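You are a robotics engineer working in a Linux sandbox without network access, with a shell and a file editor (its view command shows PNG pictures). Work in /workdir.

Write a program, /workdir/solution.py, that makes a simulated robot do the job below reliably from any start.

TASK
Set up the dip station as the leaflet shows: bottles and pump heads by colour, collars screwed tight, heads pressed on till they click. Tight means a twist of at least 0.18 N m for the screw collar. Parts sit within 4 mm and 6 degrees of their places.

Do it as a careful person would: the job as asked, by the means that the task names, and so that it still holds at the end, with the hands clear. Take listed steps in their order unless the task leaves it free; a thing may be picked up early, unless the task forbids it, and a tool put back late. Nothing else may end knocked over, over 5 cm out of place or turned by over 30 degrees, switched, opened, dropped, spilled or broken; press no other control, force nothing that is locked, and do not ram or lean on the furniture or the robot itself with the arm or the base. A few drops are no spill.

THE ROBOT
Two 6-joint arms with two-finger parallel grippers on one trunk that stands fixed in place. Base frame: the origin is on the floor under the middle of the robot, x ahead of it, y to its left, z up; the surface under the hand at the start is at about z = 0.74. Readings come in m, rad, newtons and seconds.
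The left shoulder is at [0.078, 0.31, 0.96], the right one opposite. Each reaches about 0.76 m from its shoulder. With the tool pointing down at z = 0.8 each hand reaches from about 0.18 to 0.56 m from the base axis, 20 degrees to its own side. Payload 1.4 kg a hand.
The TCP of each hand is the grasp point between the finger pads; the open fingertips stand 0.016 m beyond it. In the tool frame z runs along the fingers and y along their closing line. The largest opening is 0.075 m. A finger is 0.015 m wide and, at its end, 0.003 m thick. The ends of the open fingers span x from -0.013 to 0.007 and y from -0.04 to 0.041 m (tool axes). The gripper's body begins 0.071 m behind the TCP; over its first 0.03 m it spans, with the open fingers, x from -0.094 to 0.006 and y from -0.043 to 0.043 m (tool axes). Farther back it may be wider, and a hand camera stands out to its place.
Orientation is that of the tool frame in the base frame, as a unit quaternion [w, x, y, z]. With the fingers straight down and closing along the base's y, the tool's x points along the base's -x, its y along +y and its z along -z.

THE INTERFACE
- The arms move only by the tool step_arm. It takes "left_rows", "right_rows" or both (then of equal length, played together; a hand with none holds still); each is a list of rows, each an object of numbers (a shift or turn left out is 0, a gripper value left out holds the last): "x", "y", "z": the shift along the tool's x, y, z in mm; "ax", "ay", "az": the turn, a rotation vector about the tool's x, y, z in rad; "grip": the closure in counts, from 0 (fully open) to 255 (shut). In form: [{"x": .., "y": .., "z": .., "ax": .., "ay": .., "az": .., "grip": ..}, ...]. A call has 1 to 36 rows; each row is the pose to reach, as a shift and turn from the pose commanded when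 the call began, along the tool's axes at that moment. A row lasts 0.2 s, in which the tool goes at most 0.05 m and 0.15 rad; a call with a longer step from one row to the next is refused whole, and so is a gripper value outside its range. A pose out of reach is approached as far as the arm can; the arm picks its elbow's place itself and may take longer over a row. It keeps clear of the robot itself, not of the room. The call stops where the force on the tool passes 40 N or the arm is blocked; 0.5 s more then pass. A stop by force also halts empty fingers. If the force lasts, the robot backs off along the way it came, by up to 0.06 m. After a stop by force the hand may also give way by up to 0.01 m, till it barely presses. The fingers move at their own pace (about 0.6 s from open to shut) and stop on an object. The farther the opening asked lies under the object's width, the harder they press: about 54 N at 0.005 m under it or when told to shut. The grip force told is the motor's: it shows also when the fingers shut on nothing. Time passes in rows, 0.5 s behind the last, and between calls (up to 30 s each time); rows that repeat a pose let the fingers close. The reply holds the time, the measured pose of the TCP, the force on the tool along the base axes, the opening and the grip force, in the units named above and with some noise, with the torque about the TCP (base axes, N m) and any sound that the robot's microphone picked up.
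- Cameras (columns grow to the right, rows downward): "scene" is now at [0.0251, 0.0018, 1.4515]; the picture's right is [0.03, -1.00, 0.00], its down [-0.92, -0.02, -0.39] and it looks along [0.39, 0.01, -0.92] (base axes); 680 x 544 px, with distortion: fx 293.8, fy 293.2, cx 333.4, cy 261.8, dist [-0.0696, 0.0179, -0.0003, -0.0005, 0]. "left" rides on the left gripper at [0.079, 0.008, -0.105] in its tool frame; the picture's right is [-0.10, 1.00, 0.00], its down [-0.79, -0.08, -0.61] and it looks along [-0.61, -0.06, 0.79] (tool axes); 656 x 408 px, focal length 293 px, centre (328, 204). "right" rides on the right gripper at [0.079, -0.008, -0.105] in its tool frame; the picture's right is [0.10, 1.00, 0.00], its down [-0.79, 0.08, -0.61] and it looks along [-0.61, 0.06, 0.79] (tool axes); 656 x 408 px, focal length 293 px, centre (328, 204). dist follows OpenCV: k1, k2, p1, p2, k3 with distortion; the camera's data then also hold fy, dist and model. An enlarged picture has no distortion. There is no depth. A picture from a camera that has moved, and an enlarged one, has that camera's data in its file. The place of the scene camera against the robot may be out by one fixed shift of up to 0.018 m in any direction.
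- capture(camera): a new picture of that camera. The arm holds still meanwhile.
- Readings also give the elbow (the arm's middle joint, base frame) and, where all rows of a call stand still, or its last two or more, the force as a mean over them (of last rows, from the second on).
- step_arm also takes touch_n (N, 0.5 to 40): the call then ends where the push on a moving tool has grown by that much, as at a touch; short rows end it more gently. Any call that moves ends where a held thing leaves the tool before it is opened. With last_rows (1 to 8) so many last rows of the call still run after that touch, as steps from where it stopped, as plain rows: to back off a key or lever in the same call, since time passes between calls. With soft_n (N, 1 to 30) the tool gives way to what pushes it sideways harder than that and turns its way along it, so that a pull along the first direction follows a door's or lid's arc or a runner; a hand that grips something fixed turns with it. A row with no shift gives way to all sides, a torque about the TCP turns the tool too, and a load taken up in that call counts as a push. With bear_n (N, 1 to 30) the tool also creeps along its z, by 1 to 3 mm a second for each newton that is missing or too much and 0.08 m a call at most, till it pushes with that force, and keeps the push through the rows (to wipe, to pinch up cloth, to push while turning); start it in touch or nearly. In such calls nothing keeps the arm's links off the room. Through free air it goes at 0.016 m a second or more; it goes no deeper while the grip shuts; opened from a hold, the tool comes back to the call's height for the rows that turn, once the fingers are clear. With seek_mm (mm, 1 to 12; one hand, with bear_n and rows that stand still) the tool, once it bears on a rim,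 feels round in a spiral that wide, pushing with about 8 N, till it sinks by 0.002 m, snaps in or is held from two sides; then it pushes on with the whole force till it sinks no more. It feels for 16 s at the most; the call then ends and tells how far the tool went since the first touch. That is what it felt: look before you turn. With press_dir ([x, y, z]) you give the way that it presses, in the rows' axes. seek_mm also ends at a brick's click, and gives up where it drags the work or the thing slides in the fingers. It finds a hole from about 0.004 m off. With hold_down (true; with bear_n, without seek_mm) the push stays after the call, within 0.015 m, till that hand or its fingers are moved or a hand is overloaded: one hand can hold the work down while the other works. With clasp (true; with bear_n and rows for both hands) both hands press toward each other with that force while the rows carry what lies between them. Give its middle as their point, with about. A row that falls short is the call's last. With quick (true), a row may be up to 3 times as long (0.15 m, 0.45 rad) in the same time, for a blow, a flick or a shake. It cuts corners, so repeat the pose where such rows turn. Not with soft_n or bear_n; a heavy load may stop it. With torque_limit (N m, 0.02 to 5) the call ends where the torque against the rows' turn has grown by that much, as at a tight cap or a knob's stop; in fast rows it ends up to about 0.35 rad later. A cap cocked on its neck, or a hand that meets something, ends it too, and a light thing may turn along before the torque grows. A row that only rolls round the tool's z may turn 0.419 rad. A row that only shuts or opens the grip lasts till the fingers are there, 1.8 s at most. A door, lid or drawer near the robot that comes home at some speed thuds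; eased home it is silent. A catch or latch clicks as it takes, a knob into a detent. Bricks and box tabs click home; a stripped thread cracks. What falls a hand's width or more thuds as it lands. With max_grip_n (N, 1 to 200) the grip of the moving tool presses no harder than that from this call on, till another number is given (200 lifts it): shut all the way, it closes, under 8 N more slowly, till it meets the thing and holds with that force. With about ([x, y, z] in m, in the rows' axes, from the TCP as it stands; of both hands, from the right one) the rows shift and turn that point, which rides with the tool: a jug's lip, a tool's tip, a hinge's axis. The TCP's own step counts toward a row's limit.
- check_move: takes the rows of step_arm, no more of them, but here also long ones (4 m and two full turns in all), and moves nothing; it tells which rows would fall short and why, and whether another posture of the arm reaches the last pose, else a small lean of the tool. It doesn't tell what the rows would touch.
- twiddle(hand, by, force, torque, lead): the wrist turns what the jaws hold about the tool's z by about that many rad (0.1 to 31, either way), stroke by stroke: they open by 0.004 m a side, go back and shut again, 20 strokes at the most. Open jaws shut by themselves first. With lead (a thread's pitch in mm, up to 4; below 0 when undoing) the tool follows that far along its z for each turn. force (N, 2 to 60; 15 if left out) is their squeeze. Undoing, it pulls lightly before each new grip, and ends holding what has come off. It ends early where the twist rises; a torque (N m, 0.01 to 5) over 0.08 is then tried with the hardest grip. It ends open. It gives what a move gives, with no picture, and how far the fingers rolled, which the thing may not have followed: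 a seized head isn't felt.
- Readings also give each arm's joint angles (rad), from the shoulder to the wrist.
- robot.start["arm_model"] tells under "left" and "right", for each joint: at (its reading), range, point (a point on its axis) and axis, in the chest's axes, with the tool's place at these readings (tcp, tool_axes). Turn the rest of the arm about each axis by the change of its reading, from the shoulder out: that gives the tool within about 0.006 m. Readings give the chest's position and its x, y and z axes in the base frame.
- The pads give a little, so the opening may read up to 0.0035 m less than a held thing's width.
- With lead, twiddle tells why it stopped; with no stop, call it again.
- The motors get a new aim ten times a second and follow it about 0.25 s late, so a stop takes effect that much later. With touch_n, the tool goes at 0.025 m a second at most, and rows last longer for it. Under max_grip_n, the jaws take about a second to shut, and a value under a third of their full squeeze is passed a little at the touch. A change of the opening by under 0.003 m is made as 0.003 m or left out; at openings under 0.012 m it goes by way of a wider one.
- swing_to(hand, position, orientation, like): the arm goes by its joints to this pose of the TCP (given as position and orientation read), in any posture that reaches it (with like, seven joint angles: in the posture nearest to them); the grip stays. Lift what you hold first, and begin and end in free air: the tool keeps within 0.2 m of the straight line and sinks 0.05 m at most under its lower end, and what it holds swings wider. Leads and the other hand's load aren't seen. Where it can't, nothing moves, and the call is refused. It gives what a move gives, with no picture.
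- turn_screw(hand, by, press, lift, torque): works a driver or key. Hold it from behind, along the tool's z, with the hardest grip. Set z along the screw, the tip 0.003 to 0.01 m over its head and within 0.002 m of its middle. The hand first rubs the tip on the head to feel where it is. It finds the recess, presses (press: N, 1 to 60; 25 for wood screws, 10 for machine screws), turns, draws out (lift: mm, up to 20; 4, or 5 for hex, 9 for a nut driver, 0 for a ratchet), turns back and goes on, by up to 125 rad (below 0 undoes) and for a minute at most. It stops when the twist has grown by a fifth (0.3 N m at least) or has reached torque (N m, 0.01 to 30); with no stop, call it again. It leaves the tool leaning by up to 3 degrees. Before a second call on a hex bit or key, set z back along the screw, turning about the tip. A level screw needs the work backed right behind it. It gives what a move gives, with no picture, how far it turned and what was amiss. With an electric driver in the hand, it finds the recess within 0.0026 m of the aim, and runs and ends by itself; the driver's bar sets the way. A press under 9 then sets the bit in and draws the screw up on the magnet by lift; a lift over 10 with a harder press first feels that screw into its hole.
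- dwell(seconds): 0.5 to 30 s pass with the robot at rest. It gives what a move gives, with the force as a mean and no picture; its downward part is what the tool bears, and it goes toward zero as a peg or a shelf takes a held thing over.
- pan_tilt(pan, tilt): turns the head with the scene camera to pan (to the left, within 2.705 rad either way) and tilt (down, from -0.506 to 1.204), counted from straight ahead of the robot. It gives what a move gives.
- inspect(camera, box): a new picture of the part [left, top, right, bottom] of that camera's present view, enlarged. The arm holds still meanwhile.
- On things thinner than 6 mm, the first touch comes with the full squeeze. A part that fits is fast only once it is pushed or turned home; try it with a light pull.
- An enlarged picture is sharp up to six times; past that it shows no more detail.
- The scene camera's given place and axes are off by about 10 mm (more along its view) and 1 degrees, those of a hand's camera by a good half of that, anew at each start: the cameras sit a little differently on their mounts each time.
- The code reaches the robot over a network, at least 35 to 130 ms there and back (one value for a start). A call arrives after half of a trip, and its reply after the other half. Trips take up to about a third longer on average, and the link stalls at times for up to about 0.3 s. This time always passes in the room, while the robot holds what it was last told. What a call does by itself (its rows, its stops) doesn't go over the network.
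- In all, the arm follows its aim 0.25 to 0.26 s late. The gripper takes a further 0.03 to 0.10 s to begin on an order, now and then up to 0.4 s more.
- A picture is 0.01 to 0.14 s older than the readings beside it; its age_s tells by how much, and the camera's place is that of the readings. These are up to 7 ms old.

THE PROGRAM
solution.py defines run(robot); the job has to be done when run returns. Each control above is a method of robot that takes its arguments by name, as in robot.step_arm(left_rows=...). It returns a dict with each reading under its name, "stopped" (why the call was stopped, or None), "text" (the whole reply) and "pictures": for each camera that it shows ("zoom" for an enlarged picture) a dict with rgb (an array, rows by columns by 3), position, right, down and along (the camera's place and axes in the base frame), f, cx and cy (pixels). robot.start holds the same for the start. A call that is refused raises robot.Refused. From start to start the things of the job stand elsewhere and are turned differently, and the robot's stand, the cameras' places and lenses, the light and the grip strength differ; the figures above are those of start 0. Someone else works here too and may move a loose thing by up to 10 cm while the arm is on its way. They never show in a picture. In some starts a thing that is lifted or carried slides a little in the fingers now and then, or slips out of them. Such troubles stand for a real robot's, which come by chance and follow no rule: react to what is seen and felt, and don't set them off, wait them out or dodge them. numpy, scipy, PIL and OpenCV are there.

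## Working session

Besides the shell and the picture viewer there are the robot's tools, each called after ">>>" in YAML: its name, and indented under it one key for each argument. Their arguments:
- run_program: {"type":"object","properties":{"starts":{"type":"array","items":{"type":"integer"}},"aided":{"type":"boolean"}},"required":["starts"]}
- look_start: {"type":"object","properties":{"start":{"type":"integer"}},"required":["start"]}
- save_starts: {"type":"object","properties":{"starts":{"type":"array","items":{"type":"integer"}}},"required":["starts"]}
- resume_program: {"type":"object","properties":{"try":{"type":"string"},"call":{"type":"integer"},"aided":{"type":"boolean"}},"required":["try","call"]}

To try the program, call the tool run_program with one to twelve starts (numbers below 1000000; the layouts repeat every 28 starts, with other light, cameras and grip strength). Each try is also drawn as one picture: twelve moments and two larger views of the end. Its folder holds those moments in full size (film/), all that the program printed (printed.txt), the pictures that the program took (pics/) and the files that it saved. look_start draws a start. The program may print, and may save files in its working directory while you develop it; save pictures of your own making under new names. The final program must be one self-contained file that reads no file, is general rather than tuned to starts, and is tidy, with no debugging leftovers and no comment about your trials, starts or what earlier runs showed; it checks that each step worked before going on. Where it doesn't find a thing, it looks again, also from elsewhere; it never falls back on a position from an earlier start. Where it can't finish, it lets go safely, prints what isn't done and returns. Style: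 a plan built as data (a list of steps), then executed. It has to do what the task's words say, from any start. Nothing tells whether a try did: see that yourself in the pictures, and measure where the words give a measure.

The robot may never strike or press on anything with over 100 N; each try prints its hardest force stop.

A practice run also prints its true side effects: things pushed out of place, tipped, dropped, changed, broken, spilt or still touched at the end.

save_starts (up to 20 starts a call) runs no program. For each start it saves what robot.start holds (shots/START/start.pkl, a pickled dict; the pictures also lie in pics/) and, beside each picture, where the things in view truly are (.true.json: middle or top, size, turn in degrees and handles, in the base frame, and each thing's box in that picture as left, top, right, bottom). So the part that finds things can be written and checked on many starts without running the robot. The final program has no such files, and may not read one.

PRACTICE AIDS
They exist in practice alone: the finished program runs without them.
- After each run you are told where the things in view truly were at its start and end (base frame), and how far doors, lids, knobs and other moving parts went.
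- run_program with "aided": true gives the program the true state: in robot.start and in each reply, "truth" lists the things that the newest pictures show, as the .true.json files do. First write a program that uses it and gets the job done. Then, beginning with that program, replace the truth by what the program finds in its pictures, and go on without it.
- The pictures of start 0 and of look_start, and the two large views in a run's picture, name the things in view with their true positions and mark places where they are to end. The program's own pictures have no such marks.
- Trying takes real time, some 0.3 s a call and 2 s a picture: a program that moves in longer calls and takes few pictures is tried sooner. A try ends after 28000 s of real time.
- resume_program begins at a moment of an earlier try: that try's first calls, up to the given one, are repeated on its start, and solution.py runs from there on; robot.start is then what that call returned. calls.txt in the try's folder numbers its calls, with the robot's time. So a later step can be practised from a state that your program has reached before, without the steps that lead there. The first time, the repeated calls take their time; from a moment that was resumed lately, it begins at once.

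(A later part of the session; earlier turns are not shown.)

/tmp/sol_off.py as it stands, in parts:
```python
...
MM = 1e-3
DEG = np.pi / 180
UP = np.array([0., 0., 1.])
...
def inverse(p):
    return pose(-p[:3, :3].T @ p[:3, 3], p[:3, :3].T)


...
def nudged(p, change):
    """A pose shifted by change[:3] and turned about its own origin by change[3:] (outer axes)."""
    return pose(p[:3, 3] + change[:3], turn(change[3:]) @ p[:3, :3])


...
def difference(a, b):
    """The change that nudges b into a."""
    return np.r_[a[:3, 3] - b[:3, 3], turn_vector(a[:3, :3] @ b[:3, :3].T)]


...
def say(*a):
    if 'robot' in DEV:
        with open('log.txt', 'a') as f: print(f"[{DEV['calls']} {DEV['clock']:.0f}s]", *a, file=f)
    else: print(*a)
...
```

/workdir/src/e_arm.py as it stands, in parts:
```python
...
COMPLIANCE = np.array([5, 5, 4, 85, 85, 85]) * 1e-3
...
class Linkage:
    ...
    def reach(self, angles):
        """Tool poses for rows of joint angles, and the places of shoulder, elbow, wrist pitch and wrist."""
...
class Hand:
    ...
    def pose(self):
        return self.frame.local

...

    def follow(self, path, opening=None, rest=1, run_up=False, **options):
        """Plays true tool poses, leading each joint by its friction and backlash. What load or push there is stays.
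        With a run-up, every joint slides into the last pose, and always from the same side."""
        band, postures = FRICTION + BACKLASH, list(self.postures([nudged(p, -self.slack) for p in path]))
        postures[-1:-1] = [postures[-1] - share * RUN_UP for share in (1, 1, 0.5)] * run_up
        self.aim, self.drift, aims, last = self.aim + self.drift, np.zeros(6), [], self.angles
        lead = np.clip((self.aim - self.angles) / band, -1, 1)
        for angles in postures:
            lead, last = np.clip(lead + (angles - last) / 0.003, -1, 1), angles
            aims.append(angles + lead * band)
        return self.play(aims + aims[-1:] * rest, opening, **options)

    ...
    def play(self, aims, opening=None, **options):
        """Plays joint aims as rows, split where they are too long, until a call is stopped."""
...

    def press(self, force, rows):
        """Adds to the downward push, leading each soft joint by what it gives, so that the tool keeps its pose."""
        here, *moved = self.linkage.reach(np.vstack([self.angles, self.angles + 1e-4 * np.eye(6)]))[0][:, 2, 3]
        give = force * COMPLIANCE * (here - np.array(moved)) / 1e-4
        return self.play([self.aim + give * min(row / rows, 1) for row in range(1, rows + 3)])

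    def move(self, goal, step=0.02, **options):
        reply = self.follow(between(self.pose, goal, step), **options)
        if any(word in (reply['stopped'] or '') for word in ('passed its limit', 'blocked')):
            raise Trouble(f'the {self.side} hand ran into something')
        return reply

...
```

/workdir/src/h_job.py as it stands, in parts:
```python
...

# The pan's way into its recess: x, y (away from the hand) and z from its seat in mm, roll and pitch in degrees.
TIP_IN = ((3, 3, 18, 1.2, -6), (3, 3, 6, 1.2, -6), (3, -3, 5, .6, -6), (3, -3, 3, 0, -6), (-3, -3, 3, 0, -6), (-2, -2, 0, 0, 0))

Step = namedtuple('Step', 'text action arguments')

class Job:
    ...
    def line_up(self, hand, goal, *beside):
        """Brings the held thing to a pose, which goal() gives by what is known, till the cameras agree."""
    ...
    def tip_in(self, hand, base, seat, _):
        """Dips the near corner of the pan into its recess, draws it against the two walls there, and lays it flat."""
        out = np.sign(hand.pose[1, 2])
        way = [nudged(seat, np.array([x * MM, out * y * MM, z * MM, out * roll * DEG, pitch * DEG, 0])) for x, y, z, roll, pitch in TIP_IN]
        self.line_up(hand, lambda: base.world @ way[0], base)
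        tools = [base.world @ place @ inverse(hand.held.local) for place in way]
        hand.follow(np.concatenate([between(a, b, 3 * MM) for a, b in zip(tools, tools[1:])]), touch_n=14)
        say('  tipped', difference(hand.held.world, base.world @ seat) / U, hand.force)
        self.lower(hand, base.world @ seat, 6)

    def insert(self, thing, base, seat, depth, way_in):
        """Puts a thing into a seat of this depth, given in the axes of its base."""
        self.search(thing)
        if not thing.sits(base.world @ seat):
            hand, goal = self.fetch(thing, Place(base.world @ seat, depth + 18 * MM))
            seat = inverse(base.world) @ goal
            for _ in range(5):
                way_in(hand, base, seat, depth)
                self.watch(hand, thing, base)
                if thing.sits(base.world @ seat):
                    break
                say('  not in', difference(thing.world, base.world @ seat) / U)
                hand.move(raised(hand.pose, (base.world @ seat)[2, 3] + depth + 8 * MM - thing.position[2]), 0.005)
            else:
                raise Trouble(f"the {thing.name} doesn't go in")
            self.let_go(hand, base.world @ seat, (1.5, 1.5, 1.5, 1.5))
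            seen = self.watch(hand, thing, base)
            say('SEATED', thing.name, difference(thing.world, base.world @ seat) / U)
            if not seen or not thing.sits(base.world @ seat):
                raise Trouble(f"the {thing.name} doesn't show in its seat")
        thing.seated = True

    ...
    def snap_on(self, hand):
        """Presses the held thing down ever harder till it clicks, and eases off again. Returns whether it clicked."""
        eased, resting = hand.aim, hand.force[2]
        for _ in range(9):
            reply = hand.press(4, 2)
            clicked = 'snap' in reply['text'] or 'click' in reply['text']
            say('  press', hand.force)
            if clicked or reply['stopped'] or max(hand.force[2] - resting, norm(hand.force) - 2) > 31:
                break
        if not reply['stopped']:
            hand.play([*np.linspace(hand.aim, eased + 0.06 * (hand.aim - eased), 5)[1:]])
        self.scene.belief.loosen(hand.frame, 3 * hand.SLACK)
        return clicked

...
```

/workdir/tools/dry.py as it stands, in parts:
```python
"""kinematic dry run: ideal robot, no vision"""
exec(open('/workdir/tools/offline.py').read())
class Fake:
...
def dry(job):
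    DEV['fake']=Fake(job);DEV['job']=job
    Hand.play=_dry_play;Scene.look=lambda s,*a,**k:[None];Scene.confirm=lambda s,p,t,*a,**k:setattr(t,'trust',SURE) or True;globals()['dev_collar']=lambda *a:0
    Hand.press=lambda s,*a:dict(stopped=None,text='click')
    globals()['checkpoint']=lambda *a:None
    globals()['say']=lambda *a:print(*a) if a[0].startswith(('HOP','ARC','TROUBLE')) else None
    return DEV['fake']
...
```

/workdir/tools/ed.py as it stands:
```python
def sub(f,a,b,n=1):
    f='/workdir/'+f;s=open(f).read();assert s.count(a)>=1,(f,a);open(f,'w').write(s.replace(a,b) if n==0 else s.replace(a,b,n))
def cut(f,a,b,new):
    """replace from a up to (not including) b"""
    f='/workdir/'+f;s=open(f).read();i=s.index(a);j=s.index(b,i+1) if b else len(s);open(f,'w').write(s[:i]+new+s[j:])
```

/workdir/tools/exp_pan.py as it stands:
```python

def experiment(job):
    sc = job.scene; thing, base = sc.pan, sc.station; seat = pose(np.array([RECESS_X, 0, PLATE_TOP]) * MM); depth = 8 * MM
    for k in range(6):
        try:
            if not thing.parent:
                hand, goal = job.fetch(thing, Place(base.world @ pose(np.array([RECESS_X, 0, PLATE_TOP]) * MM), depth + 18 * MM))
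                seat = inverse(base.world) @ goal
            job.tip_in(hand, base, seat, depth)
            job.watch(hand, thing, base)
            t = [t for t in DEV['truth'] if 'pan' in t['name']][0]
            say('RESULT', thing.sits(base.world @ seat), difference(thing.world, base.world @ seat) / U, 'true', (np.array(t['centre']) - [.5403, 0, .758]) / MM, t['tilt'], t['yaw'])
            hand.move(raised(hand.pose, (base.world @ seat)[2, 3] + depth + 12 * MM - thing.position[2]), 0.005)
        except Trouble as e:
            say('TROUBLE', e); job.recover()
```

```bash
cd /workdir; for d in runs/049_*; do echo == $d; grep "RESULT\|HOP\|TROUBLE\|tipped\|Error" $d/log.txt | tr -s ' ' | cut -c1-150; done
```

```text
== runs/049_start37
[32 53s] HOP pan left lean 0 False [440. 120. 740.] tilt 0>0
[36 60s] TROUBLE the pan isn't where it was
[46 75s] HOP pan left lean 0 False [440. 120. 740.] tilt 1>0
[71 138s] HOP pan right lean 50 True [538. 1. 745.9] tilt 0>0
[95 180s] tipped [ 3.8 3.8 8.1 1.7 -1.6 0.6] [-4.4 -0.9 4.9]
[98 181s] RESULT False [ 2.6 2.2 8.7 0. -1.6 0.1] true [2.7 4. 9. ] 2 -90.0
[108 202s] tipped [ 1. -0.4 1.9 0.3 -0.5 0.2] [-11.2 -0.2 1.9]
[111 203s] RESULT True [-1.5 -0.4 2.1 -0.1 -0.3 0.1] true [-1.3 -1. 2. ] 1 -90.0
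[119 220s] tipped [ 1.1 2.5 5.6 1.2 -0.5 0.4] [-7.2 0.5 3.1]
[122 221s] RESULT False [-1.3 2.5 6. 1.4 -0.3 0.3] true [-0.3 2. 6. ] 2 -90.0
[139 252s] tipped [ 1. -0.9 2. 0.3 -0.9 0.1] [-3.9 1. 0.6]
[142 253s] RESULT True [-1.6 -0.6 2. 0.1 0. -0. ] true [-1.3 -1. 2. ] 0 -90.0
[150 270s] tipped [ 0.6 -0.7 1.7 0.2 -0.6 -0.1] [-4.1 0.7 1.2]
[153 271s] RESULT True [-1.4 -0.6 1.5 0.1 -0.2 -0.1] true [-1.3 -1. 2. ] 1 -90.0
== runs/049_start57
[32 51s] HOP pan left lean 40 True [562.1 -6.6 745.9] tilt 0>0
[60 96s] tipped [ 0.8 -1. 7.2 -0.9 -0.6 0.1] [-4.5 1.7 6.9]
[63 98s] RESULT False [ 4.6 -2.2 9. -1. -0.4 0.2] true [ 4.7 -1. 9. ] 1 -90.0
[77 123s] tipped [ 1.3 -2.8 7.4 -1.4 -0.5 0.1] [ 0.7 0. 10.7]
[80 124s] RESULT False [ 3.6 -2. 9.2 -1.9 -0.4 -0. ] true [ 3.7 -1. 9. ] 0 -90.0
[89 143s] tipped [ 0.8 -1.9 5.6 -0.7 -1. 0.1] [-2.2 1.7 6.1]
[92 144s] RESULT False [ 3.2 -2.9 9.3 -0.1 -0.4 0.1] true [ 2.7 -3. 9. ] 0 -90.0
[106 171s] tipped [ 0.7 -1.8 7.4 -1.5 -0. 0. ] [-2.8 2.3 7.8]
[109 172s] RESULT False [ 2.4 -1. 9.2 -2. -0.1 -0.1] true [2.7 0. 9. ] 1 -90.0
[120 195s] tipped [-1.8 0.1 2. -0.5 -0.4 -0.2] [-5.9 1.7 3.6]
[123 196s] RESULT True [-0.8 -0.3 2.4 -0.1 -0.3 0.1] true [-1.3 0. 2. ] 0 -90.0
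[138 224s] tipped [-2.1 -0.8 3.1 -0.9 -0.1 -0.2] [-4.5 1.2 1.7]
[141 225s] RESULT False [-0.8 0.8 3.7 -0.2 -0. -0.2] true [-1.3 0. 3. ] 0 -90.0
== runs/049_start60
[32 53s] HOP pan right lean 40 True [560.6 -16.9 745.9] tilt 0>0
[62 104s] tipped [ 0.9 -1. 1.8 0.1 -0.7 -0. ] [-2.1 -1. 0.2]
[65 105s] RESULT True [-0.9 -0.1 1.2 0.4 0. -0.1] true [-0.3 -1. 1. ] 1 -90.0
[83 138s] tipped [ 1. 3.4 6.3 1.5 -0.7 0.1] [-3. -1.2 1.4]
[86 140s] RESULT False [-0.3 3.7 4.8 2.1 0. 0.4] true [-0.3 4. 5. ] 2 -90.0
[104 173s] tipped [ 1.5 4.1 5.2 1.9 -0.4 0.1] [-3.6 -1.1 1.6]
[107 175s] RESULT False [ 0.3 3.9 4.7 2.1 -0. 0.1] true [0.7 4. 5. ] 2 -90.0
[122 203s] tipped [ 0.9 2.2 4.8 1.3 -0.5 0.1] [-3.3 0. 1.2]
[125 205s] RESULT False [-0.4 3.5 4.8 2.4 -0.1 -0. ] true [-0.3 3. 5. ] 2 -90.0
[143 238s] tipped [ 1.3 4.4 5. 2. -0.3 0.1] [-2.8 -1.3 1.4]
[146 239s] RESULT False [-0.3 5.7 4.8 2.1 -0. 0.1] true [-0.3 5. 5. ] 3 -90.0
[156 261s] tipped [ 1.1 2.7 4.9 1.6 -0.5 -0.1] [-3.5 -1.3 1.4]
[159 263s] RESULT False [-0.5 2.8 5. 1.3 0.3 0.2] true [-0.3 3. 5. ] 3 -90.0
== runs/049_start62
[32 53s] HOP pan right lean 50 True [554.6 5.6 745.9] tilt 0>0
[63 105s] tipped [-0.8 1.4 6.5 0.9 -0.3 0.2] [-4. -1.3 7.7]
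[66 106s] RESULT False [ 0.4 0.3 9.6 -0.1 0.7 0.2] true [1.7 1. 9. ] 1 -90.0
[79 130s] tipped [ 1.3 1.9 9.5 1.6 -0.5 0.4] [-4.8 -1.5 8.6]
[82 132s] RESULT False [ 0.2 2.7 9.2 0. -0.2 0.5] true [0.7 3. 9. ] 0 -89.0
[97 159s] tipped [ 0.2 2.3 9.6 1.9 -0.7 0.7] [-4.6 -2.9 9.6]
[100 161s] RESULT False [ 0.8 4.5 11.2 2. -0.1 1. ] true [ 0.7 3. 11. ] 1 -89.0
[118 193s] tipped [-0.9 2.8 9.8 1.5 0.1 1. ] [-5.9 -2.6 9.2]
[121 194s] RESULT False [ 0.6 1.3 10.9 1.5 -0.3 0.9] true [ 0.7 2. 12. ] 1 -89.0
[139 226s] tipped [-0.5 2.4 9.4 1.5 -0. 1. ] [-6.4 -2.8 9.1]
[142 228s] RESULT False [-1.5 3.4 9.5 0. 0. 1.1] true [-1.3 4. 10. ] 1 -88.0
[157 256s] tipped [-2.1 2.3 10. 1.9 -0.1 1.2] [-6.6 -2.9 9.8]
[160 257s] RESULT False [-0.9 3.9 12.6 1.8 0.4 1.1] true [-0.3 2. 12. ] 2 -89.0
== runs/049_start63
[32 54s] HOP pan right lean 50 True [534.7 -14.5 745.9] tilt 0>0
[61 102s] tipped [ 1.6 2. 7.5 1.3 -1. 0.5] [-3.4 -1.6 6. ]
[64 104s] RESULT False [ 1.5 3.6 9. 1.8 -0.3 0.5] true [1.7 4. 9. ] 0 -90.0
[83 137s] tipped [ 0.6 1.6 5. 1.4 -0.8 0.3] [-3.3 -1.1 1.5]
[86 139s] RESULT False [-1.3 3.2 5.6 1.9 -0.1 0.1] true [-1.3 4. 6. ] 2 -90.0
[104 170s] tipped [ 0.5 2. 5.1 1.4 -0.5 0.5] [-2.1 -1.2 0.9]
[107 171s] RESULT False [-1. 2.5 5.5 1.6 -0.4 0.4] true [-0.3 3. 6. ] 2 -90.0
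[120 196s] tipped [ 0.6 2. 5.2 1.5 -0.6 0.5] [-2.4 -1.1 2.1]
[123 197s] RESULT False [-1. 2.8 5.5 1.6 -0.4 0.4] true [-0.3 3. 6. ] 2 -90.0
[139 226s] tipped [ 1.2 2.3 7.6 1.5 -0.9 0.3] [-3.1 -2.3 7. ]
[142 227s] RESULT False [ 1.1 1. 8.6 -0.3 -0.3 0.6] true [0.7 3. 9. ] 0 -90.0
[150 244s] tipped [-0.1 1.2 4.8 1.2 -0.5 -0. ] [-5.3 0.4 2.2]
[153 246s] RESULT False [-1.5 2.3 5.9 1.3 -0.2 -0. ] true [-1.3 3. 6. ] 2 -90.0
== runs/049_start64
[32 52s] HOP pan left lean 50 True [543.2 -16.8 745.9] tilt 0>0
[61 98s] tipped [-2.8 -0.4 4.3 -0.6 0.1 -0.3] [-1.8 -0.7 4.9]
[64 100s] RESULT False [-1.2 -1.4 3.6 -0.7 -0.2 -0.1] true [-1.3 1. 3. ] 0 -90.0
[84 134s] tipped [-2.1 -0.9 3.5 -0.7 -1.4 -0.6] [-4.6 1. 3.6]
[87 135s] RESULT True [-0.9 0.9 2.5 -0.5 -1.1 -0.2] true [-1.3 0. 2. ] 1 -90.0
[101 161s] tipped [-2. -1.1 5. -0.5 -0.4 -0.1] [-5.7 0.3 3.6]
[104 162s] RESULT False [-1.1 1. 4.2 0.1 -0.1 -0. ] true [-1.3 0. 4. ] 1 -90.0
[115 184s] tipped [-1.7 -1.1 3.9 -0.9 -0.8 -0.4] [-12.8 1.6 4.9]
[118 185s] RESULT False [-2. -1.6 4.8 -1. -1.6 -0.4] true [-1.3 0. 2. ] 2 -90.0
[132 209s] tipped [-2.5 -2.2 5.1 -0.9 -1.5 -0.1] [-12.1 2.5 4.2]
[135 210s] RESULT False [-1.4 -1.9 4.6 -0.8 -1.3 -0. ] true [-1.3 0. 4. ] 1 -90.0
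[148 235s] tipped [-2.5 -2.5 4.4 -1. -0.8 -0.1] [-19.9 3.4 2.9]
[151 236s] RESULT False [-1.9 -2.9 3.8 -1. -1.1 -0.1] true [-1.3 0. 3. ] 1 -90.0
[152 240s] TROUBLE the left hand ran into something
```

```bash
cd /workdir && cat > /tmp/e.py <<'E'
import sys; sys.path.insert(0,'/workdir/tools')
from ed import *
G,H,A='src/g_plan.py','src/h_job.py','src/e_arm.py'
sub(A,'''    def follow(self, path, opening=None, rest=1, run_up=False, **options):
        """Plays true tool poses, leading each joint by its friction and backlash. What load or push there is stays.
        With a run-up, every joint slides into the last pose, and always from the same side."""''','''    def give(self, force):
        """How far the aim of each soft joint has to lie beyond it for the tool to push with a force and keep its pose."""
        here, *moved = self.linkage.reach(np.vstack([self.angles, self.angles + 1e-4 * np.eye(6)]))[0][:, :3, 3]
        return force @ (np.array(moved) - here).T / 1e-4 * COMPLIANCE

    def follow(self, path, opening=None, rest=1, run_up=False, pushes=(0, 0, 0), **options):
        """Plays true tool poses, leading each joint by its friction and backlash. What load there is stays, and pushes add
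        to it. With a run-up, every joint slides into the last pose, and always from the same side."""''')
sub(A,'''        return self.play(aims + aims[-1:] * rest, opening, **options)''','''        aims = list(aims + self.give(np.array(pushes)))
        return self.play(aims + aims[-1:] * rest, opening, **options)''')
cut(A,'    def press(self, force, rows):','    def move(self','''    def press(self, force):
        """Adds to the downward push."""
        return self.play([self.aim + share * self.give(-force * UP) for share in (0.5, 1, 1, 1)])

''')
sub(H,'hand.press(4, 2)','hand.press(4)')
cut(H,"# The pan's way into",'Step = namedtuple','''# The pan's way into its recess, from its seat: x, y (away from the hand) and z in mm, roll and pitch in degrees, and the push in N.
TIP_IN = np.array([(3.5, 4, 17, 1.2, -6, 0, 0, 0), (3.5, 4, 8.3, 1.2, -6, 0, 0, -1), (3.5, 0, 8.3, 1.2, -6, 0, -3, -1),
                   (3.5, 0, 5.4, 0, -6, 0, -2, -1.5), (0, 0, 5.4, 0, -6, -3, -1.5, -1), (0, 0, 2, 0, 0, -1.5, -.5, -3),
                   (0, 0, 0, 0, 0, 0, 0, -5), (0, 0, 0, 0, 0, 0, 0, -.5)])

''')
cut(H,'        out = np.sign(hand.pose[1, 2])','    def insert(self','''        out, shares = np.sign(hand.pose[1, 2]), np.array([[.3], [.6], [.9], [1], [1]])
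        way = np.vstack([TIP_IN[:1], *(a + shares * (b - a) for a, b in zip(TIP_IN, TIP_IN[1:]))])
        way *= MM, out * MM, MM, out * DEG, DEG, 1, out, 1
        place = lambda row: base.world @ nudged(seat, np.r_[row[:5], 0])
        self.line_up(hand, lambda: place(way[0]), base)
        hand.follow([place(row) @ inverse(hand.held.local) for row in way[1:]], pushes=way[1:, 5:])
        say('  tipped', difference(hand.held.world, base.world @ seat) / U, hand.force)

''')
E
python /tmp/e.py && python tools/build.py --last 3 --exp tools/exp_pan.py && sed -i 's/Hand.press=lambda s,\*a/Hand.press=lambda s,*a/' tools/dry.py
```

```text
2285 lines
```

>>> run_program:
  starts: [57,60,62,63]
  aided: true

```text
start 57: the program ran to its end; ended at 366 s after 241 calls; force stops 2, the hardest at 49 N; side effects: none; picture: runs/050_start57/film.png
truly, at the start (base frame, m): drip pan middle [0.398, 0.123, 0.752], turned -114.0 degrees; red dip bottle middle [0.609, 0.307, 0.801], turned -68.0 degrees; pump middle [0.628, -0.24, 0.826], turned -90.0 degrees; yellow dip bottle middle [0.527, 0.228, 0.801], turned -75.0 degrees; pump middle [0.628, -0.3, 0.826], turned -90.0 degrees; green dip bottle middle [0.437, 0.414, 0.801], turned -55.0 degrees; pump middle [0.628, -0.36, 0.826], turned -90.0 degrees; screw collar middle [0.574, -0.196, 0.749], turned -110.0 degrees; red pump head middle [0.306, -0.145, 0.752], turned 164.0 degrees; screw collar middle [0.511, -0.21, 0.749], turned -99.0 degrees; yellow pump head middle [0.468, -0.339, 0.752], turned 160.0 degrees; screw collar middle [0.571, -0.333, 0.749], turned -67.0 degrees; green pump head middle [0.352, -0.053, 0.752], turned -156.0 degrees
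truly, at the end (base frame, m): drip pan middle [0.335, 0.13, 0.752], turned -117.0 degrees; red dip bottle middle [0.609, 0.307, 0.801], turned -68.0 degrees; pump middle [0.628, -0.24, 0.826], turned -90.0 degrees; yellow dip bottle middle [0.527, 0.228, 0.801], turned -75.0 degrees; pump middle [0.628, -0.3, 0.826], turned -90.0 degrees; green dip bottle middle [0.437, 0.414, 0.801], turned -55.0 degrees; pump middle [0.628, -0.36, 0.826], turned -90.0 degrees; screw collar middle [0.574, -0.196, 0.749], turned -110.0 degrees; red pump head middle [0.306, -0.145, 0.752], turned 164.0 degrees; screw collar middle [0.511, -0.21, 0.749], turned -99.0 degrees; yellow pump head middle [0.468, -0.339, 0.752], turned 160.0 degrees; screw collar middle [0.571, -0.333, 0.749], turned -67.0 degrees; green pump head middle [0.352, -0.053, 0.752], turned -156.0 degrees; leaflet middle [0.785, 0.307, 0.873], turned -82.0 degrees
the right hand ran into something
the right hand ran into something
the pan slipped out of the fingers

start 60: the program ran to its end; ended at 265 s after 151 calls; force stops 0; side effects: dip pan is still touched; picture: runs/050_start60/film.png
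truly, at the start (base frame, m): drip pan middle [0.376, 0.125, 0.752], turned -66.0 degrees; red dip bottle middle [0.541, 0.3, 0.801], turned -94.0 degrees; pump middle [0.628, -0.24, 0.826], turned -90.0 degrees; yellow dip bottle middle [0.547, 0.222, 0.801], turned -87.0 degrees; pump middle [0.628, -0.3, 0.826], turned -90.0 degrees; green dip bottle middle [0.457, 0.387, 0.801], turned -104.0 degrees; pump middle [0.628, -0.36, 0.826], turned -90.0 degrees; screw collar middle [0.388, -0.084, 0.749], turned -88.0 degrees; red pump head middle [0.357, -0.262, 0.752], turned 178.0 degrees; screw collar middle [0.526, -0.174, 0.749], turned -91.0 degrees; yellow pump head middle [0.413, -0.395, 0.752], turned -175.0 degrees; screw collar middle [0.527, -0.358, 0.749], turned -92.0 degrees; green pump head middle [0.438, -0.21, 0.752], turned -180.0 degrees
truly, at the end (base frame, m): drip pan middle [0.534, -0.002, 0.767], turned -90.0 degrees; red dip bottle middle [0.541, 0.3, 0.801], turned -94.0 degrees; pump middle [0.628, -0.24, 0.826], turned -90.0 degrees; yellow dip bottle middle [0.547, 0.222, 0.801], turned -87.0 degrees; pump middle [0.628, -0.3, 0.826], turned -90.0 degrees; green dip bottle middle [0.457, 0.387, 0.801], turned -104.0 degrees; pump middle [0.628, -0.36, 0.826], turned -90.0 degrees; screw collar middle [0.388, -0.084, 0.749], turned -88.0 degrees; red pump head middle [0.357, -0.262, 0.752], turned 178.0 degrees; screw collar middle [0.526, -0.174, 0.749], turned -91.0 degrees; screw collar middle [0.527, -0.358, 0.749], turned -92.0 degrees; green pump head middle [0.438, -0.21, 0.752], turned -180.0 degrees; leaflet middle [0.741, 0.261, 0.873], turned -83.0 degrees

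start 62: the program ran to its end; ended at 322 s after 166 calls; force stops 1, the hardest at 362 N; side effects: none; picture: runs/050_start62/film.png
truly, at the start (base frame, m): drip pan middle [0.361, 0.167, 0.752], turned -102.0 degrees; red dip bottle middle [0.657, 0.293, 0.801], turned -74.0 degrees; pump middle [0.628, -0.24, 0.826], turned -90.0 degrees; yellow dip bottle middle [0.532, 0.234, 0.801], turned -101.0 degrees; pump middle [0.628, -0.3, 0.826], turned -90.0 degrees; green dip bottle middle [0.57, 0.38, 0.801], turned -52.0 degrees; pump middle [0.628, -0.36, 0.826], turned -90.0 degrees; screw collar middle [0.403, -0.075, 0.749], turned -93.0 degrees; red pump head middle [0.315, -0.223, 0.752], turned -169.0 degrees; screw collar middle [0.518, -0.213, 0.749], turned -83.0 degrees; yellow pump head middle [0.444, -0.371, 0.752], turned -151.0 degrees; screw collar middle [0.518, -0.298, 0.749], turned -87.0 degrees; green pump head middle [0.409, -0.169, 0.752], turned 177.0 degrees
truly, at the end (base frame, m): drip pan middle [0.323, 0.087, 0.752], turned -124.0 degrees; red dip bottle middle [0.657, 0.293, 0.801], turned -74.0 degrees; pump middle [0.628, -0.24, 0.826], turned -90.0 degrees; yellow dip bottle middle [0.532, 0.234, 0.801], turned -101.0 degrees; pump middle [0.628, -0.3, 0.826], turned -90.0 degrees; green dip bottle middle [0.57, 0.38, 0.801], turned -52.0 degrees; pump middle [0.628, -0.36, 0.826], turned -90.0 degrees; screw collar middle [0.403, -0.075, 0.749], turned -93.0 degrees; red pump head middle [0.315, -0.223, 0.752], turned -169.0 degrees; screw collar middle [0.518, -0.213, 0.749], turned -83.0 degrees; yellow pump head middle [0.444, -0.371, 0.752], turned -151.0 degrees; screw collar middle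 [0.518, -0.298, 0.749], turned -87.0 degrees; green pump head middle [0.409, -0.169, 0.752], turned 177.0 degrees; leaflet middle [0.814, 0.266, 0.873], turned -90.0 degrees

start 63: the program ran to its end; ended at 376 s after 252 calls; force stops 5, the hardest at 48 N; side effects: none; picture: runs/050_start63/film.png
truly, at the start (base frame, m): drip pan middle [0.411, 0.24, 0.752], turned -121.0 degrees; red dip bottle middle [0.648, 0.204, 0.801], turned -76.0 degrees; pump middle [0.628, -0.24, 0.826], turned -90.0 degrees; yellow dip bottle middle [0.563, 0.221, 0.801], turned -74.0 degrees; pump middle [0.628, -0.3, 0.826], turned -90.0 degrees; green dip bottle middle [0.435, 0.396, 0.801], turned -70.0 degrees; pump middle [0.628, -0.36, 0.826], turned -90.0 degrees; screw collar middle [0.518, -0.212, 0.749], turned -106.0 degrees; red pump head middle [0.4, -0.289, 0.752], turned -173.0 degrees; screw collar middle [0.516, -0.279, 0.749], turned -96.0 degrees; yellow pump head middle [0.443, -0.401, 0.752], turned 163.0 degrees; screw collar middle [0.548, -0.392, 0.749], turned -96.0 degrees; green pump head middle [0.405, -0.052, 0.752], turned -126.0 degrees
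truly, at the end (base frame, m): drip pan middle [0.352, 0.137, 0.752], turned -118.0 degrees; red dip bottle middle [0.648, 0.204, 0.801], turned -76.0 degrees; pump middle [0.628, -0.24, 0.826], turned -90.0 degrees; yellow dip bottle middle [0.563, 0.221, 0.801], turned -74.0 degrees; pump middle [0.628, -0.3, 0.826], turned -90.0 degrees; green dip bottle middle [0.435, 0.396, 0.801], turned -70.0 degrees; pump middle [0.628, -0.36, 0.826], turned -90.0 degrees; screw collar middle [0.518, -0.212, 0.749], turned -106.0 degrees; red pump head middle [0.4, -0.289, 0.752], turned -173.0 degrees; screw collar middle [0.516, -0.279, 0.749], turned -96.0 degrees; yellow pump head middle [0.443, -0.401, 0.752], turned 163.0 degrees; screw collar middle [0.548, -0.392, 0.749], turned -96.0 degrees; green pump head middle [0.405, -0.052, 0.752], turned -126.0 degrees
```

```bash
cd /workdir; for d in runs/050_*; do echo == $d; grep "RESULT\|HOP\|TROUBLE\|Error" $d/log.txt | tr -s ' ' | cut -c1-150; done
```

```text
== runs/050_start57
[32 51s] HOP pan left lean 40 True [562.3 -1.8 745.9] tilt 0>0
[56 90s] RESULT True [-0.4 0.2 -0.1 -0.4 -0.1 -0. ] true [-0.3 0. 0. ] 0 -90.0
[74 120s] RESULT True [-0.8 0.3 -0. -0.3 0.1 -0.1] true [-0.3 0. 0. ] 1 -90.0
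[96 156s] RESULT True [-0.9 0.5 0.1 0. 0.2 -0.2] true [-0.3 0. 0. ] 1 -90.0
[116 188s] TROUBLE the left hand ran into something
[132 208s] HOP pan right lean 50 True [559.7 -2.3 745.7] tilt 1>0
[166 259s] RESULT False [-0.8 0.3 2.6 0.4 -1.5 -0. ] true [-1.3 -1. 2. ] 1 -90.0
[167 263s] TROUBLE the right hand ran into something
[171 269s] TROUBLE in recovery the right hand ran into something
[189 291s] HOP pan right lean 50 True [559.2 -2.1 745.7] tilt 0>0
[224 340s] RESULT True [-0.8 -1.2 2. 0. -0.1 -0. ] true [-1.3 -1. 2. ] 1 -90.0
[225 344s] TROUBLE the right hand ran into something
[229 349s] TROUBLE in recovery the right hand ran into something
[236 360s] TROUBLE in recovery the pan slipped out of the fingers
== runs/050_start60
[32 53s] HOP pan right lean 40 True [559.5 -19.6 745.9] tilt 0>0
[62 102s] RESULT True [-0.9 -0.2 0.2 0.3 0.1 -0.2] true [-0.3 -1. 0. ] 1 -90.0
[80 134s] RESULT True [-1. -0.5 0.3 0. 0. -0.2] true [-0.3 -1. 0. ] 1 -90.0
[98 167s] RESULT True [-1.1 -0.5 0.3 -0.1 0.1 -0.1] true [-0.3 -1. 0. ] 1 -90.0
[107 186s] RESULT True [-0.9 -0.8 0.5 -0.1 0. -0.1] true [-0.3 -1. 0. ] 1 -90.0
[127 221s] RESULT True [-1. -0.5 0.4 0.1 -0.1 -0.3] true [-0.3 -1. 0. ] 1 -90.0
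[150 261s] RESULT True [-1. -0.6 0.4 -0. -0.1 -0.3] true [-1.3 -1. 0. ] 0 -90.0
== runs/050_start62
[32 53s] HOP pan right lean 50 True [554.9 3.6 745.9] tilt 0>0
[65 107s] RESULT False [-1.4 0.3 4.9 0.3 0.4 -0.2] true [-0.3 0. 5. ] 1 -90.0
[79 130s] RESULT False [ 1.4 5.1 11.8 -7.1 11.2 -10.4] true [-1.3 -1. 4. ] 4 -90.0
[102 169s] TROUBLE the pan doesn't show in the fingers as it was taken
[118 191s] HOP pan right lean 50 True [556.7 3.4 745.7] tilt 0>0
[131 210s] TROUBLE the pan slipped out of the fingers
[144 230s] HOP pan right lean 40 True [556.8 3.4 745.7] tilt 5>0
[152 272s] TROUBLE the fingers met something at the pan
[164 291s] TROUBLE no grasp takes the pan
== runs/050_start63
[32 54s] HOP pan right lean 50 True [531.6 -18.3 745.9] tilt 0>0
[55 94s] RESULT True [-1.4 -1.5 1.6 -0.5 -0.2 -0.1] true [-1.3 -1. 1. ] 0 -90.0
[66 114s] RESULT True [-2. 0.2 1.1 0.2 -0.1 -0.3] true [-1.3 -1. 1. ] 1 -90.0
[67 118s] TROUBLE the right hand ran into something
[84 139s] HOP pan right lean 50 True [531.4 -17.5 745.8] tilt 0>0
[109 175s] RESULT True [-1. -1.5 0.6 -0.4 -0.4 -0.2] true [-1.3 -1. 0. ] 1 -90.0
[110 179s] TROUBLE the right hand ran into something
[127 200s] HOP pan right lean 50 True [531.3 -17.2 745.8] tilt 0>0
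[150 232s] RESULT True [-1.1 -1.4 0.5 -0.1 -0.3 -0.2] true [-1.3 -1. 0. ] 1 -90.0
[151 236s] TROUBLE the right hand ran into something
[168 257s] HOP pan right lean 50 True [531.3 -17. 745.8] tilt 0>0
[193 294s] RESULT True [-1.7 0.1 0.6 0. -0.1 -0.3] true [-1.3 -1. 0. ] 0 -90.0
[194 298s] TROUBLE the right hand ran into something
[211 318s] HOP pan right lean 50 True [531.2 -16.6 745.7] tilt 0>0
[234 351s] RESULT True [-1.1 -1.4 0.9 -0.2 -0.2 -0.1] true [-1.3 -1. 1. ] 0 -90.0
[235 355s] TROUBLE the right hand ran into something
```

```bash
cd /workdir; sed -n '/^\[5[0-9] /,$p' runs/050_start62/log.txt | grep -v " look " | tr -s ' ' | cut -c1-230 | head -50
```

```text
[53 83s] confirm pan True 0.76 447 w0.34 m0.99 WIDE 0.81 470 w0.71 m1.00 moved [-0.3 0.7 0.3 0.2 -0.3 -0.4] err [-0.4 0.3 0.6] yaw -0.3 tilt 6
[53 83s] line up [ 1.3 2.7 -0.4 0.1 -0.3 -0. ]
[57 89s] confirm pan True 0.83 483 w0.72 m1.00 moved [-0.4 -0.4 0.1 -0. 0. -0.1] err [0.3 0.8 0.2] yaw -0.3 tilt 5
[57 89s] line up [ 1. -0.9 -1.8 -0.3 0.1 -0.1]
[60 93s] confirm pan True 0.79 452 w0.74 m1.00 moved [-0.6 0.6 -0.1 -0.1 -0. -0. ] err [0.4 0.4 1.2] yaw 0.6 tilt 6
[60 93s] line up [ 1.1 0.8 -0.8 -0.2 -0.2 0.3]
[63 107s] robot: right stopped in row 36 (right hand): the arm was blocked (hand on something outside); the commanded pose is now the measured one ['stops so far: 1']
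[63 107s] tipped [-1.7 0.3 5.3 0.4 0.5 0. ] [-25.5 -7.6 12. ]
[65 107s] confirm pan True 0.79 448 w0.77 m0.99 moved [ 0.5 0.4 -0.1 -0.2 -0.2 -0.2] err [-1.3 0.2 -0. ] yaw -0.2 tilt 1
[65 107s] RESULT False [-1.4 0.3 4.9 0.3 0.4 -0.2] true [-0.3 0. 5. ] 1 -90.0
[66 111s] robot: right ['stops so far: 1']
[68 111s] confirm pan True 0.80 471 w0.58 m1.00 moved [-0.1 -0.2 -0. 0.1 0. 0.1] err [-1.1 0.2 0.8] yaw -0.4 tilt 1
[68 111s] line up [-4.7 -5.1 -3.2 -2.3 7. -0.4]
[69 115s] robot: right ['stops so far: 1']
[70 117s] robot: right ['stops so far: 1']
[72 117s] confirm pan True 0.76 440 w0.72 m1.00 moved [-0. 0. -0. 0. -0.1 0. ] err [ 0.1 -1.1 0.1] yaw 0.4 tilt 6
[72 117s] line up [ 1.8 0.3 -0.9 0.2 -0. 0.1]
[73 121s] robot: right ['stops so far: 1']
[74 122s] robot: right ['stops so far: 1']
[76 122s] confirm pan True 0.78 456 w0.76 m1.00 moved [-0.3 -0.1 0.1 0. 0. -0. ] err [-0.4 -0.1 0.5] yaw 0.3 tilt 6
[76 122s] line up [ 0.3 1.2 -1.5 -0.3 0.2 0.1]
[77 130s] robot: right stopped in row 26 (right hand): the force on the tool passed its limit at 362 N (the readings are from after the stop); the commanded pose is now the measured one ['stops so far: 2, the hardest at 362 N']
[77 130s] tipped [ 3.4 2.2 10.5 -6.9 11.2 -10.9] [-15.9 -5.9 20.1]
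[79 130s] confirm pan False 0.16 89 w0.06 m0.96 moved [0. 0. 0. 0. 0. 0.] err [5.1 7.1 7.5] yaw -11.5 tilt 4
[79 130s] RESULT False [ 1.4 5.1 11.8 -7.1 11.2 -10.4] true [-1.3 -1. 4. ] 4 -90.0
[80 135s] robot: right ['stops so far: 2, the hardest at 362 N']
[82 135s] confirm pan False 0.13 50 w0.01 m0.83 moved [0. 0. 0. 0. 0. 0.] err [22. 3.6 6.5] yaw 0.3 tilt 6
[82 135s] line up [18.6 -0.7 -5.5 -1.4 0.6 0. ]
[83 139s] robot: right ['stops so far: 2, the hardest at 362 N']
[84 141s] robot: right ['stops so far: 2, the hardest at 362 N']
[85 142s] robot: right ['stops so far: 2, the hardest at 362 N']
[86 144s] robot: right ['stops so far: 2, the hardest at 362 N']
[87 146s] robot: right ['stops so far: 2, the hardest at 362 N']
[89 146s] confirm pan False 0.12 69 w0.01 m0.85 moved [0. 0. 0. 0. 0. 0.] err [22.5 -1.3 6.5] yaw 0.6 tilt 5
[89 146s] line up [ 1.2 -1.9 -0.5 -0.3 -0. 0.3]
[90 150s] robot: right ['stops so far: 2, the hardest at 362 N']
[91 152s] robot: right ['stops so far: 2, the hardest at 362 N']
[93 152s] confirm pan False 0.11 64 w0.01 m0.87 moved [0. 0. 0. 0. 0. 0.] err [22.3 -1.8 6.6] yaw 0.5 tilt 5
[93 152s] line up [-0.1 1.5 -0.4 -0. 0.2 0.2]
[94 157s] robot: right ['stops so far: 2, the hardest at 362 N']
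[95 158s] robot: right ['stops so far: 2, the hardest at 362 N']
[96 160s] robot: right ['stops so far: 2, the hardest at 362 N']
[97 161s] robot: right ['stops so far: 2, the hardest at 362 N']
[98 163s] robot: right ['stops so far: 2, the hardest at 362 N']
[100 163s] confirm pan False 0.10 60 w0.01 m0.88 moved [0. 0. 0. 0. 0. 0.] err [22.3 -1.6 6.3] yaw -0.3 tilt 4
[100 163s] line up [ 0. -1.2 -0.7 -0. 0.2 -0.1]
[101 168s] robot: right ['stops so far: 2, the hardest at 362 N']
[102 169s] robot: right ['stops so far: 2, the hardest at 362 N']
[102 169s] TROUBLE the pan doesn't show in the fingers as it was taken
[103 170s] robot: right ['stops so far: 2, the hardest at 362 N']
```

```bash
cd /workdir && sed -n '/^\[5[0-9] /,$p' runs/050_start63/log.txt | grep -v " look " | tr -s ' ' | cut -c1-230 | head -24; ls runs/050_start62 | head -60 | tr '\n' ' '
```

```text
[52 84s] confirm pan True 0.70 405 w0.36 m0.99 moved [ 0.3 -0. 0.1 0. -0.1 -0.2] err [-0.7 -0.8 -0.2] yaw -0.6 tilt 6
[52 84s] line up [-0.3 -0.6 -1.2 -0.2 -0.2 -0.2]
[53 94s] tipped [-0.8 -1.5 0.6 -0.7 -0. -0. ] [-12.5 -3.8 9. ]
[55 94s] confirm pan True 0.73 336 w0.65 m0.98 moved [ 0.2 0. 0. 0.2 -0.1 -0. ] err [-0. -0.4 0.6] yaw -0.2 tilt 0
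[55 94s] RESULT True [-1.4 -1.5 1.6 -0.5 -0.2 -0.1] true [-1.3 -1. 1. ] 0 -90.0
[58 98s] confirm pan True 0.73 336 w0.62 m0.98 moved [ 0.1 0. -0.1 0.1 -0. 0. ] err [ 0.1 -0.4 0.7] yaw -0.2 tilt 0
[58 98s] line up [ -5. -5.3 -15.4 -1.4 5.8 -0.1]
[63 105s] confirm pan True 0.67 373 w0.35 m0.99 WIDE 0.71 399 w0.50 m1.00 moved [-0.8 1.6 -0.5 0.3 0.1 -0. ] err [-0.3 1.5 1.4] yaw -0.4 tilt 6
[63 105s] line up [-1.1 -0.2 0.4 -0. 0.5 -0.1]
[64 114s] robot: right stopped in row 30 (right hand): the force on the tool passed its limit at 46 N (the readings are from after the stop); the commanded pose is now the measured one ['stops so far: 1, the hardest at 46 N']
[64 114s] tipped [-0.5 -0.3 -0. -0.2 0.1 -0.1] [-32.1 -7.4 5.4]
[66 114s] confirm pan True 0.78 348 w0.75 m0.98 moved [ 0.2 0. 0.4 0.2 -0.1 -0.2] err [-0.6 1.1 0.1] yaw -0.4 tilt 1
[66 114s] RESULT True [-2. 0.2 1.1 0.2 -0.1 -0.3] true [-1.3 -1. 1. ] 1 -90.0
[67 118s] robot: right stopped in row 5 (right hand): the arm was blocked (hand on something outside); the commanded pose is now the measured one ['stops so far: 2, the hardest at 46 N']
[67 118s] TROUBLE the right hand ran into something
[68 120s] robot: right ['stops so far: 2, the hardest at 46 N']
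[70 120s] confirm pan True 0.74 329 w0.80 m0.98 moved [ 0.1 -0. 0.1 0.1 -0.1 0. ] err [-0.6 1.1 0.2] yaw -0.5 tilt 1
[71 123s] robot: right ['stops so far: 2, the hardest at 46 N']
[71 123s] RELEASE pan [345.1 129.9 741. ] tilt 1 lean 50
[72 124s] robot: left ['stops so far: 2, the hardest at 46 N']
[74 128s] robot: right ['stops so far: 2, the hardest at 46 N']
[76 128s] confirm pan True 0.71 420 w0.44 m1.00 WIDE 0.74 444 w0.71 m1.00 moved [-0.4 -1.1 0. 0. -0.1 0.4] err [-1.4 0.7 0.5] yaw -0.3 tilt 1
[77 131s] robot: right ['stops so far: 2, the hardest at 46 N']
[78 133s] robot: right stopped in row 9 (right hand): TOUCH ['stops so far: 2, the hardest at 46 N']
calls.txt ck_0000.pkl ck_0006.pkl ck_0012.pkl ck_0032.pkl film film.png log.pkl log.txt ov_0014_r.jpg ov_0016_l.jpg ov_0018_l.jpg ov_0020_l.jpg ov_0022_l.jpg ov_0024_l.jpg ov_0026_r.jpg ov_0028_r.jpg ov_0030_r.jpg ov_0032_r.jpg ov_0034_r.jpg ov_0039_r.jpg ov_0045_r.jpg ov_0048_l.jpg ov_0048_r.jpg ov_0053_l.jpg ov_0053_r.jpg ov_0057_l.jpg ov_0057_r.jpg ov_0060_l.jpg ov_0060_r.jpg ov_0065_l.jpg ov_0065_r.jpg ov_0068_l.jpg ov_0068_r.jpg ov_0072_l.jpg ov_0072_r.jpg ov_0076_l.jpg ov_0076_r.jpg ov_0079_l.jpg ov_0079_r.jpg ov_0082_l.jpg ov_0082_r.jpg ov_0089_l.jpg ov_0089_r.jpg ov_0093_l.jpg ov_0093_r.jpg ov_0100_l.jpg ov_0100_r.jpg ov_0105_l.jpg ov_0105_r.jpg ov_0109_l.jpg ov_0109_r.jpg ov_0117_l.jpg ov_0117_r.jpg ov_0120_r.jpg ov_0124_r.jpg ov_0130_r.jpg ov_0138_r.jpg ov_0139_r.jpg ov_0141_r.jpg 
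```

View /workdir/runs/050_start62/ov_0065_l.jpg

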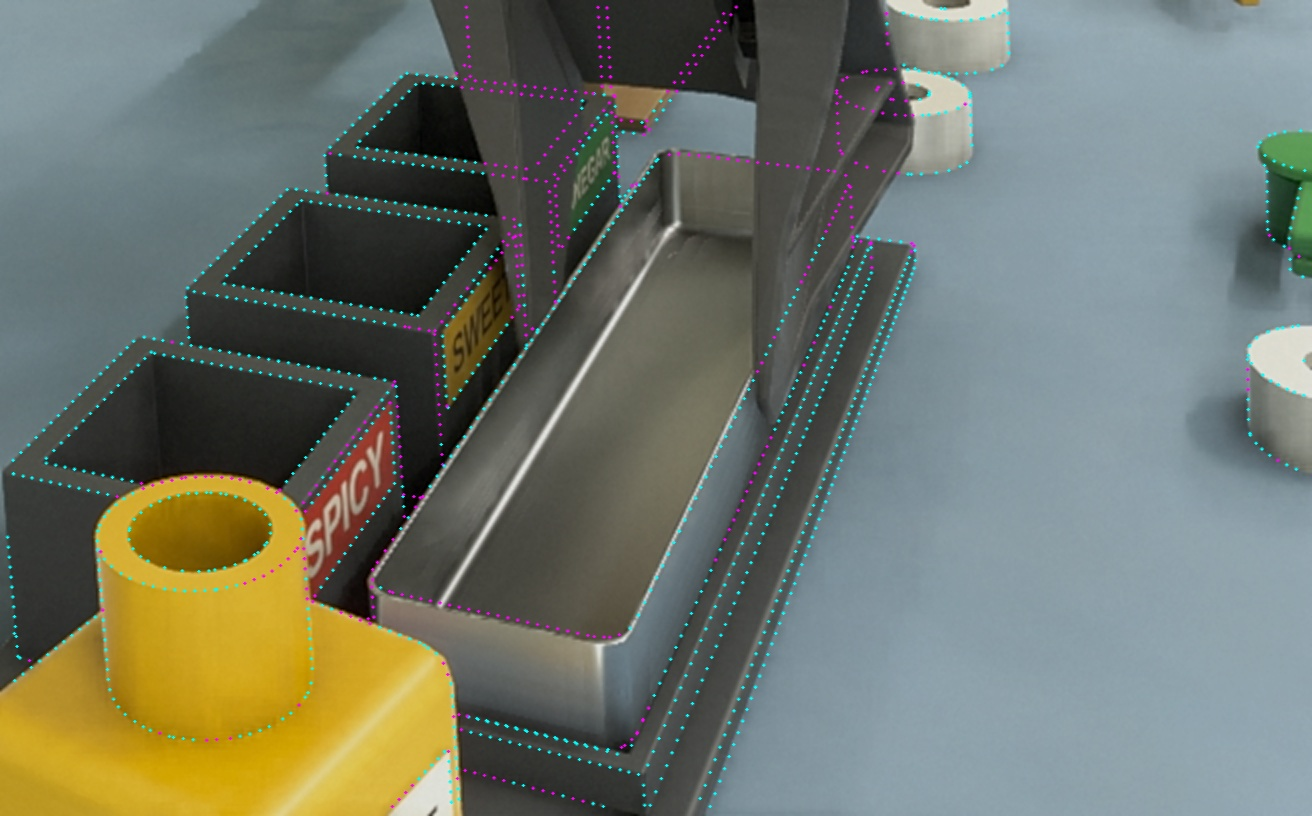

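```bash
cd /workdir; sed -n '/^6[0-7]\b/p' runs/050_start62/calls.txt | cut -c1-200; ls runs/050_start62/film runs/050_start62/pics | head -30 | tr '\n' ' '
```

```text
60 93.2 s inspect
61 96.8 s step_arm
62 98.3 s step_arm
63 106.6 s step_arm
64 106.7 s capture
65 107.1 s inspect
66 110.8 s step_arm
67 110.8 s capture
runs/050_start62/film: 00_0s.png 01_26s.png 02_50s.png 03_71s.png 04_87s.png 05_107s.png 06_122s.png 07_150s.png 08_178s.png 09_211s.png 10_276s.png 11_322s.png  runs/050_start62/pics: 000_left.json 000_left.png 000_right.json 000_right.png 000_scene.json 000_scene.png 002_left.json 002_left.png 004_left.json 004_left.png 006_left.json 006_left.png 009_right.json 009_right.png 011_right.json 
```

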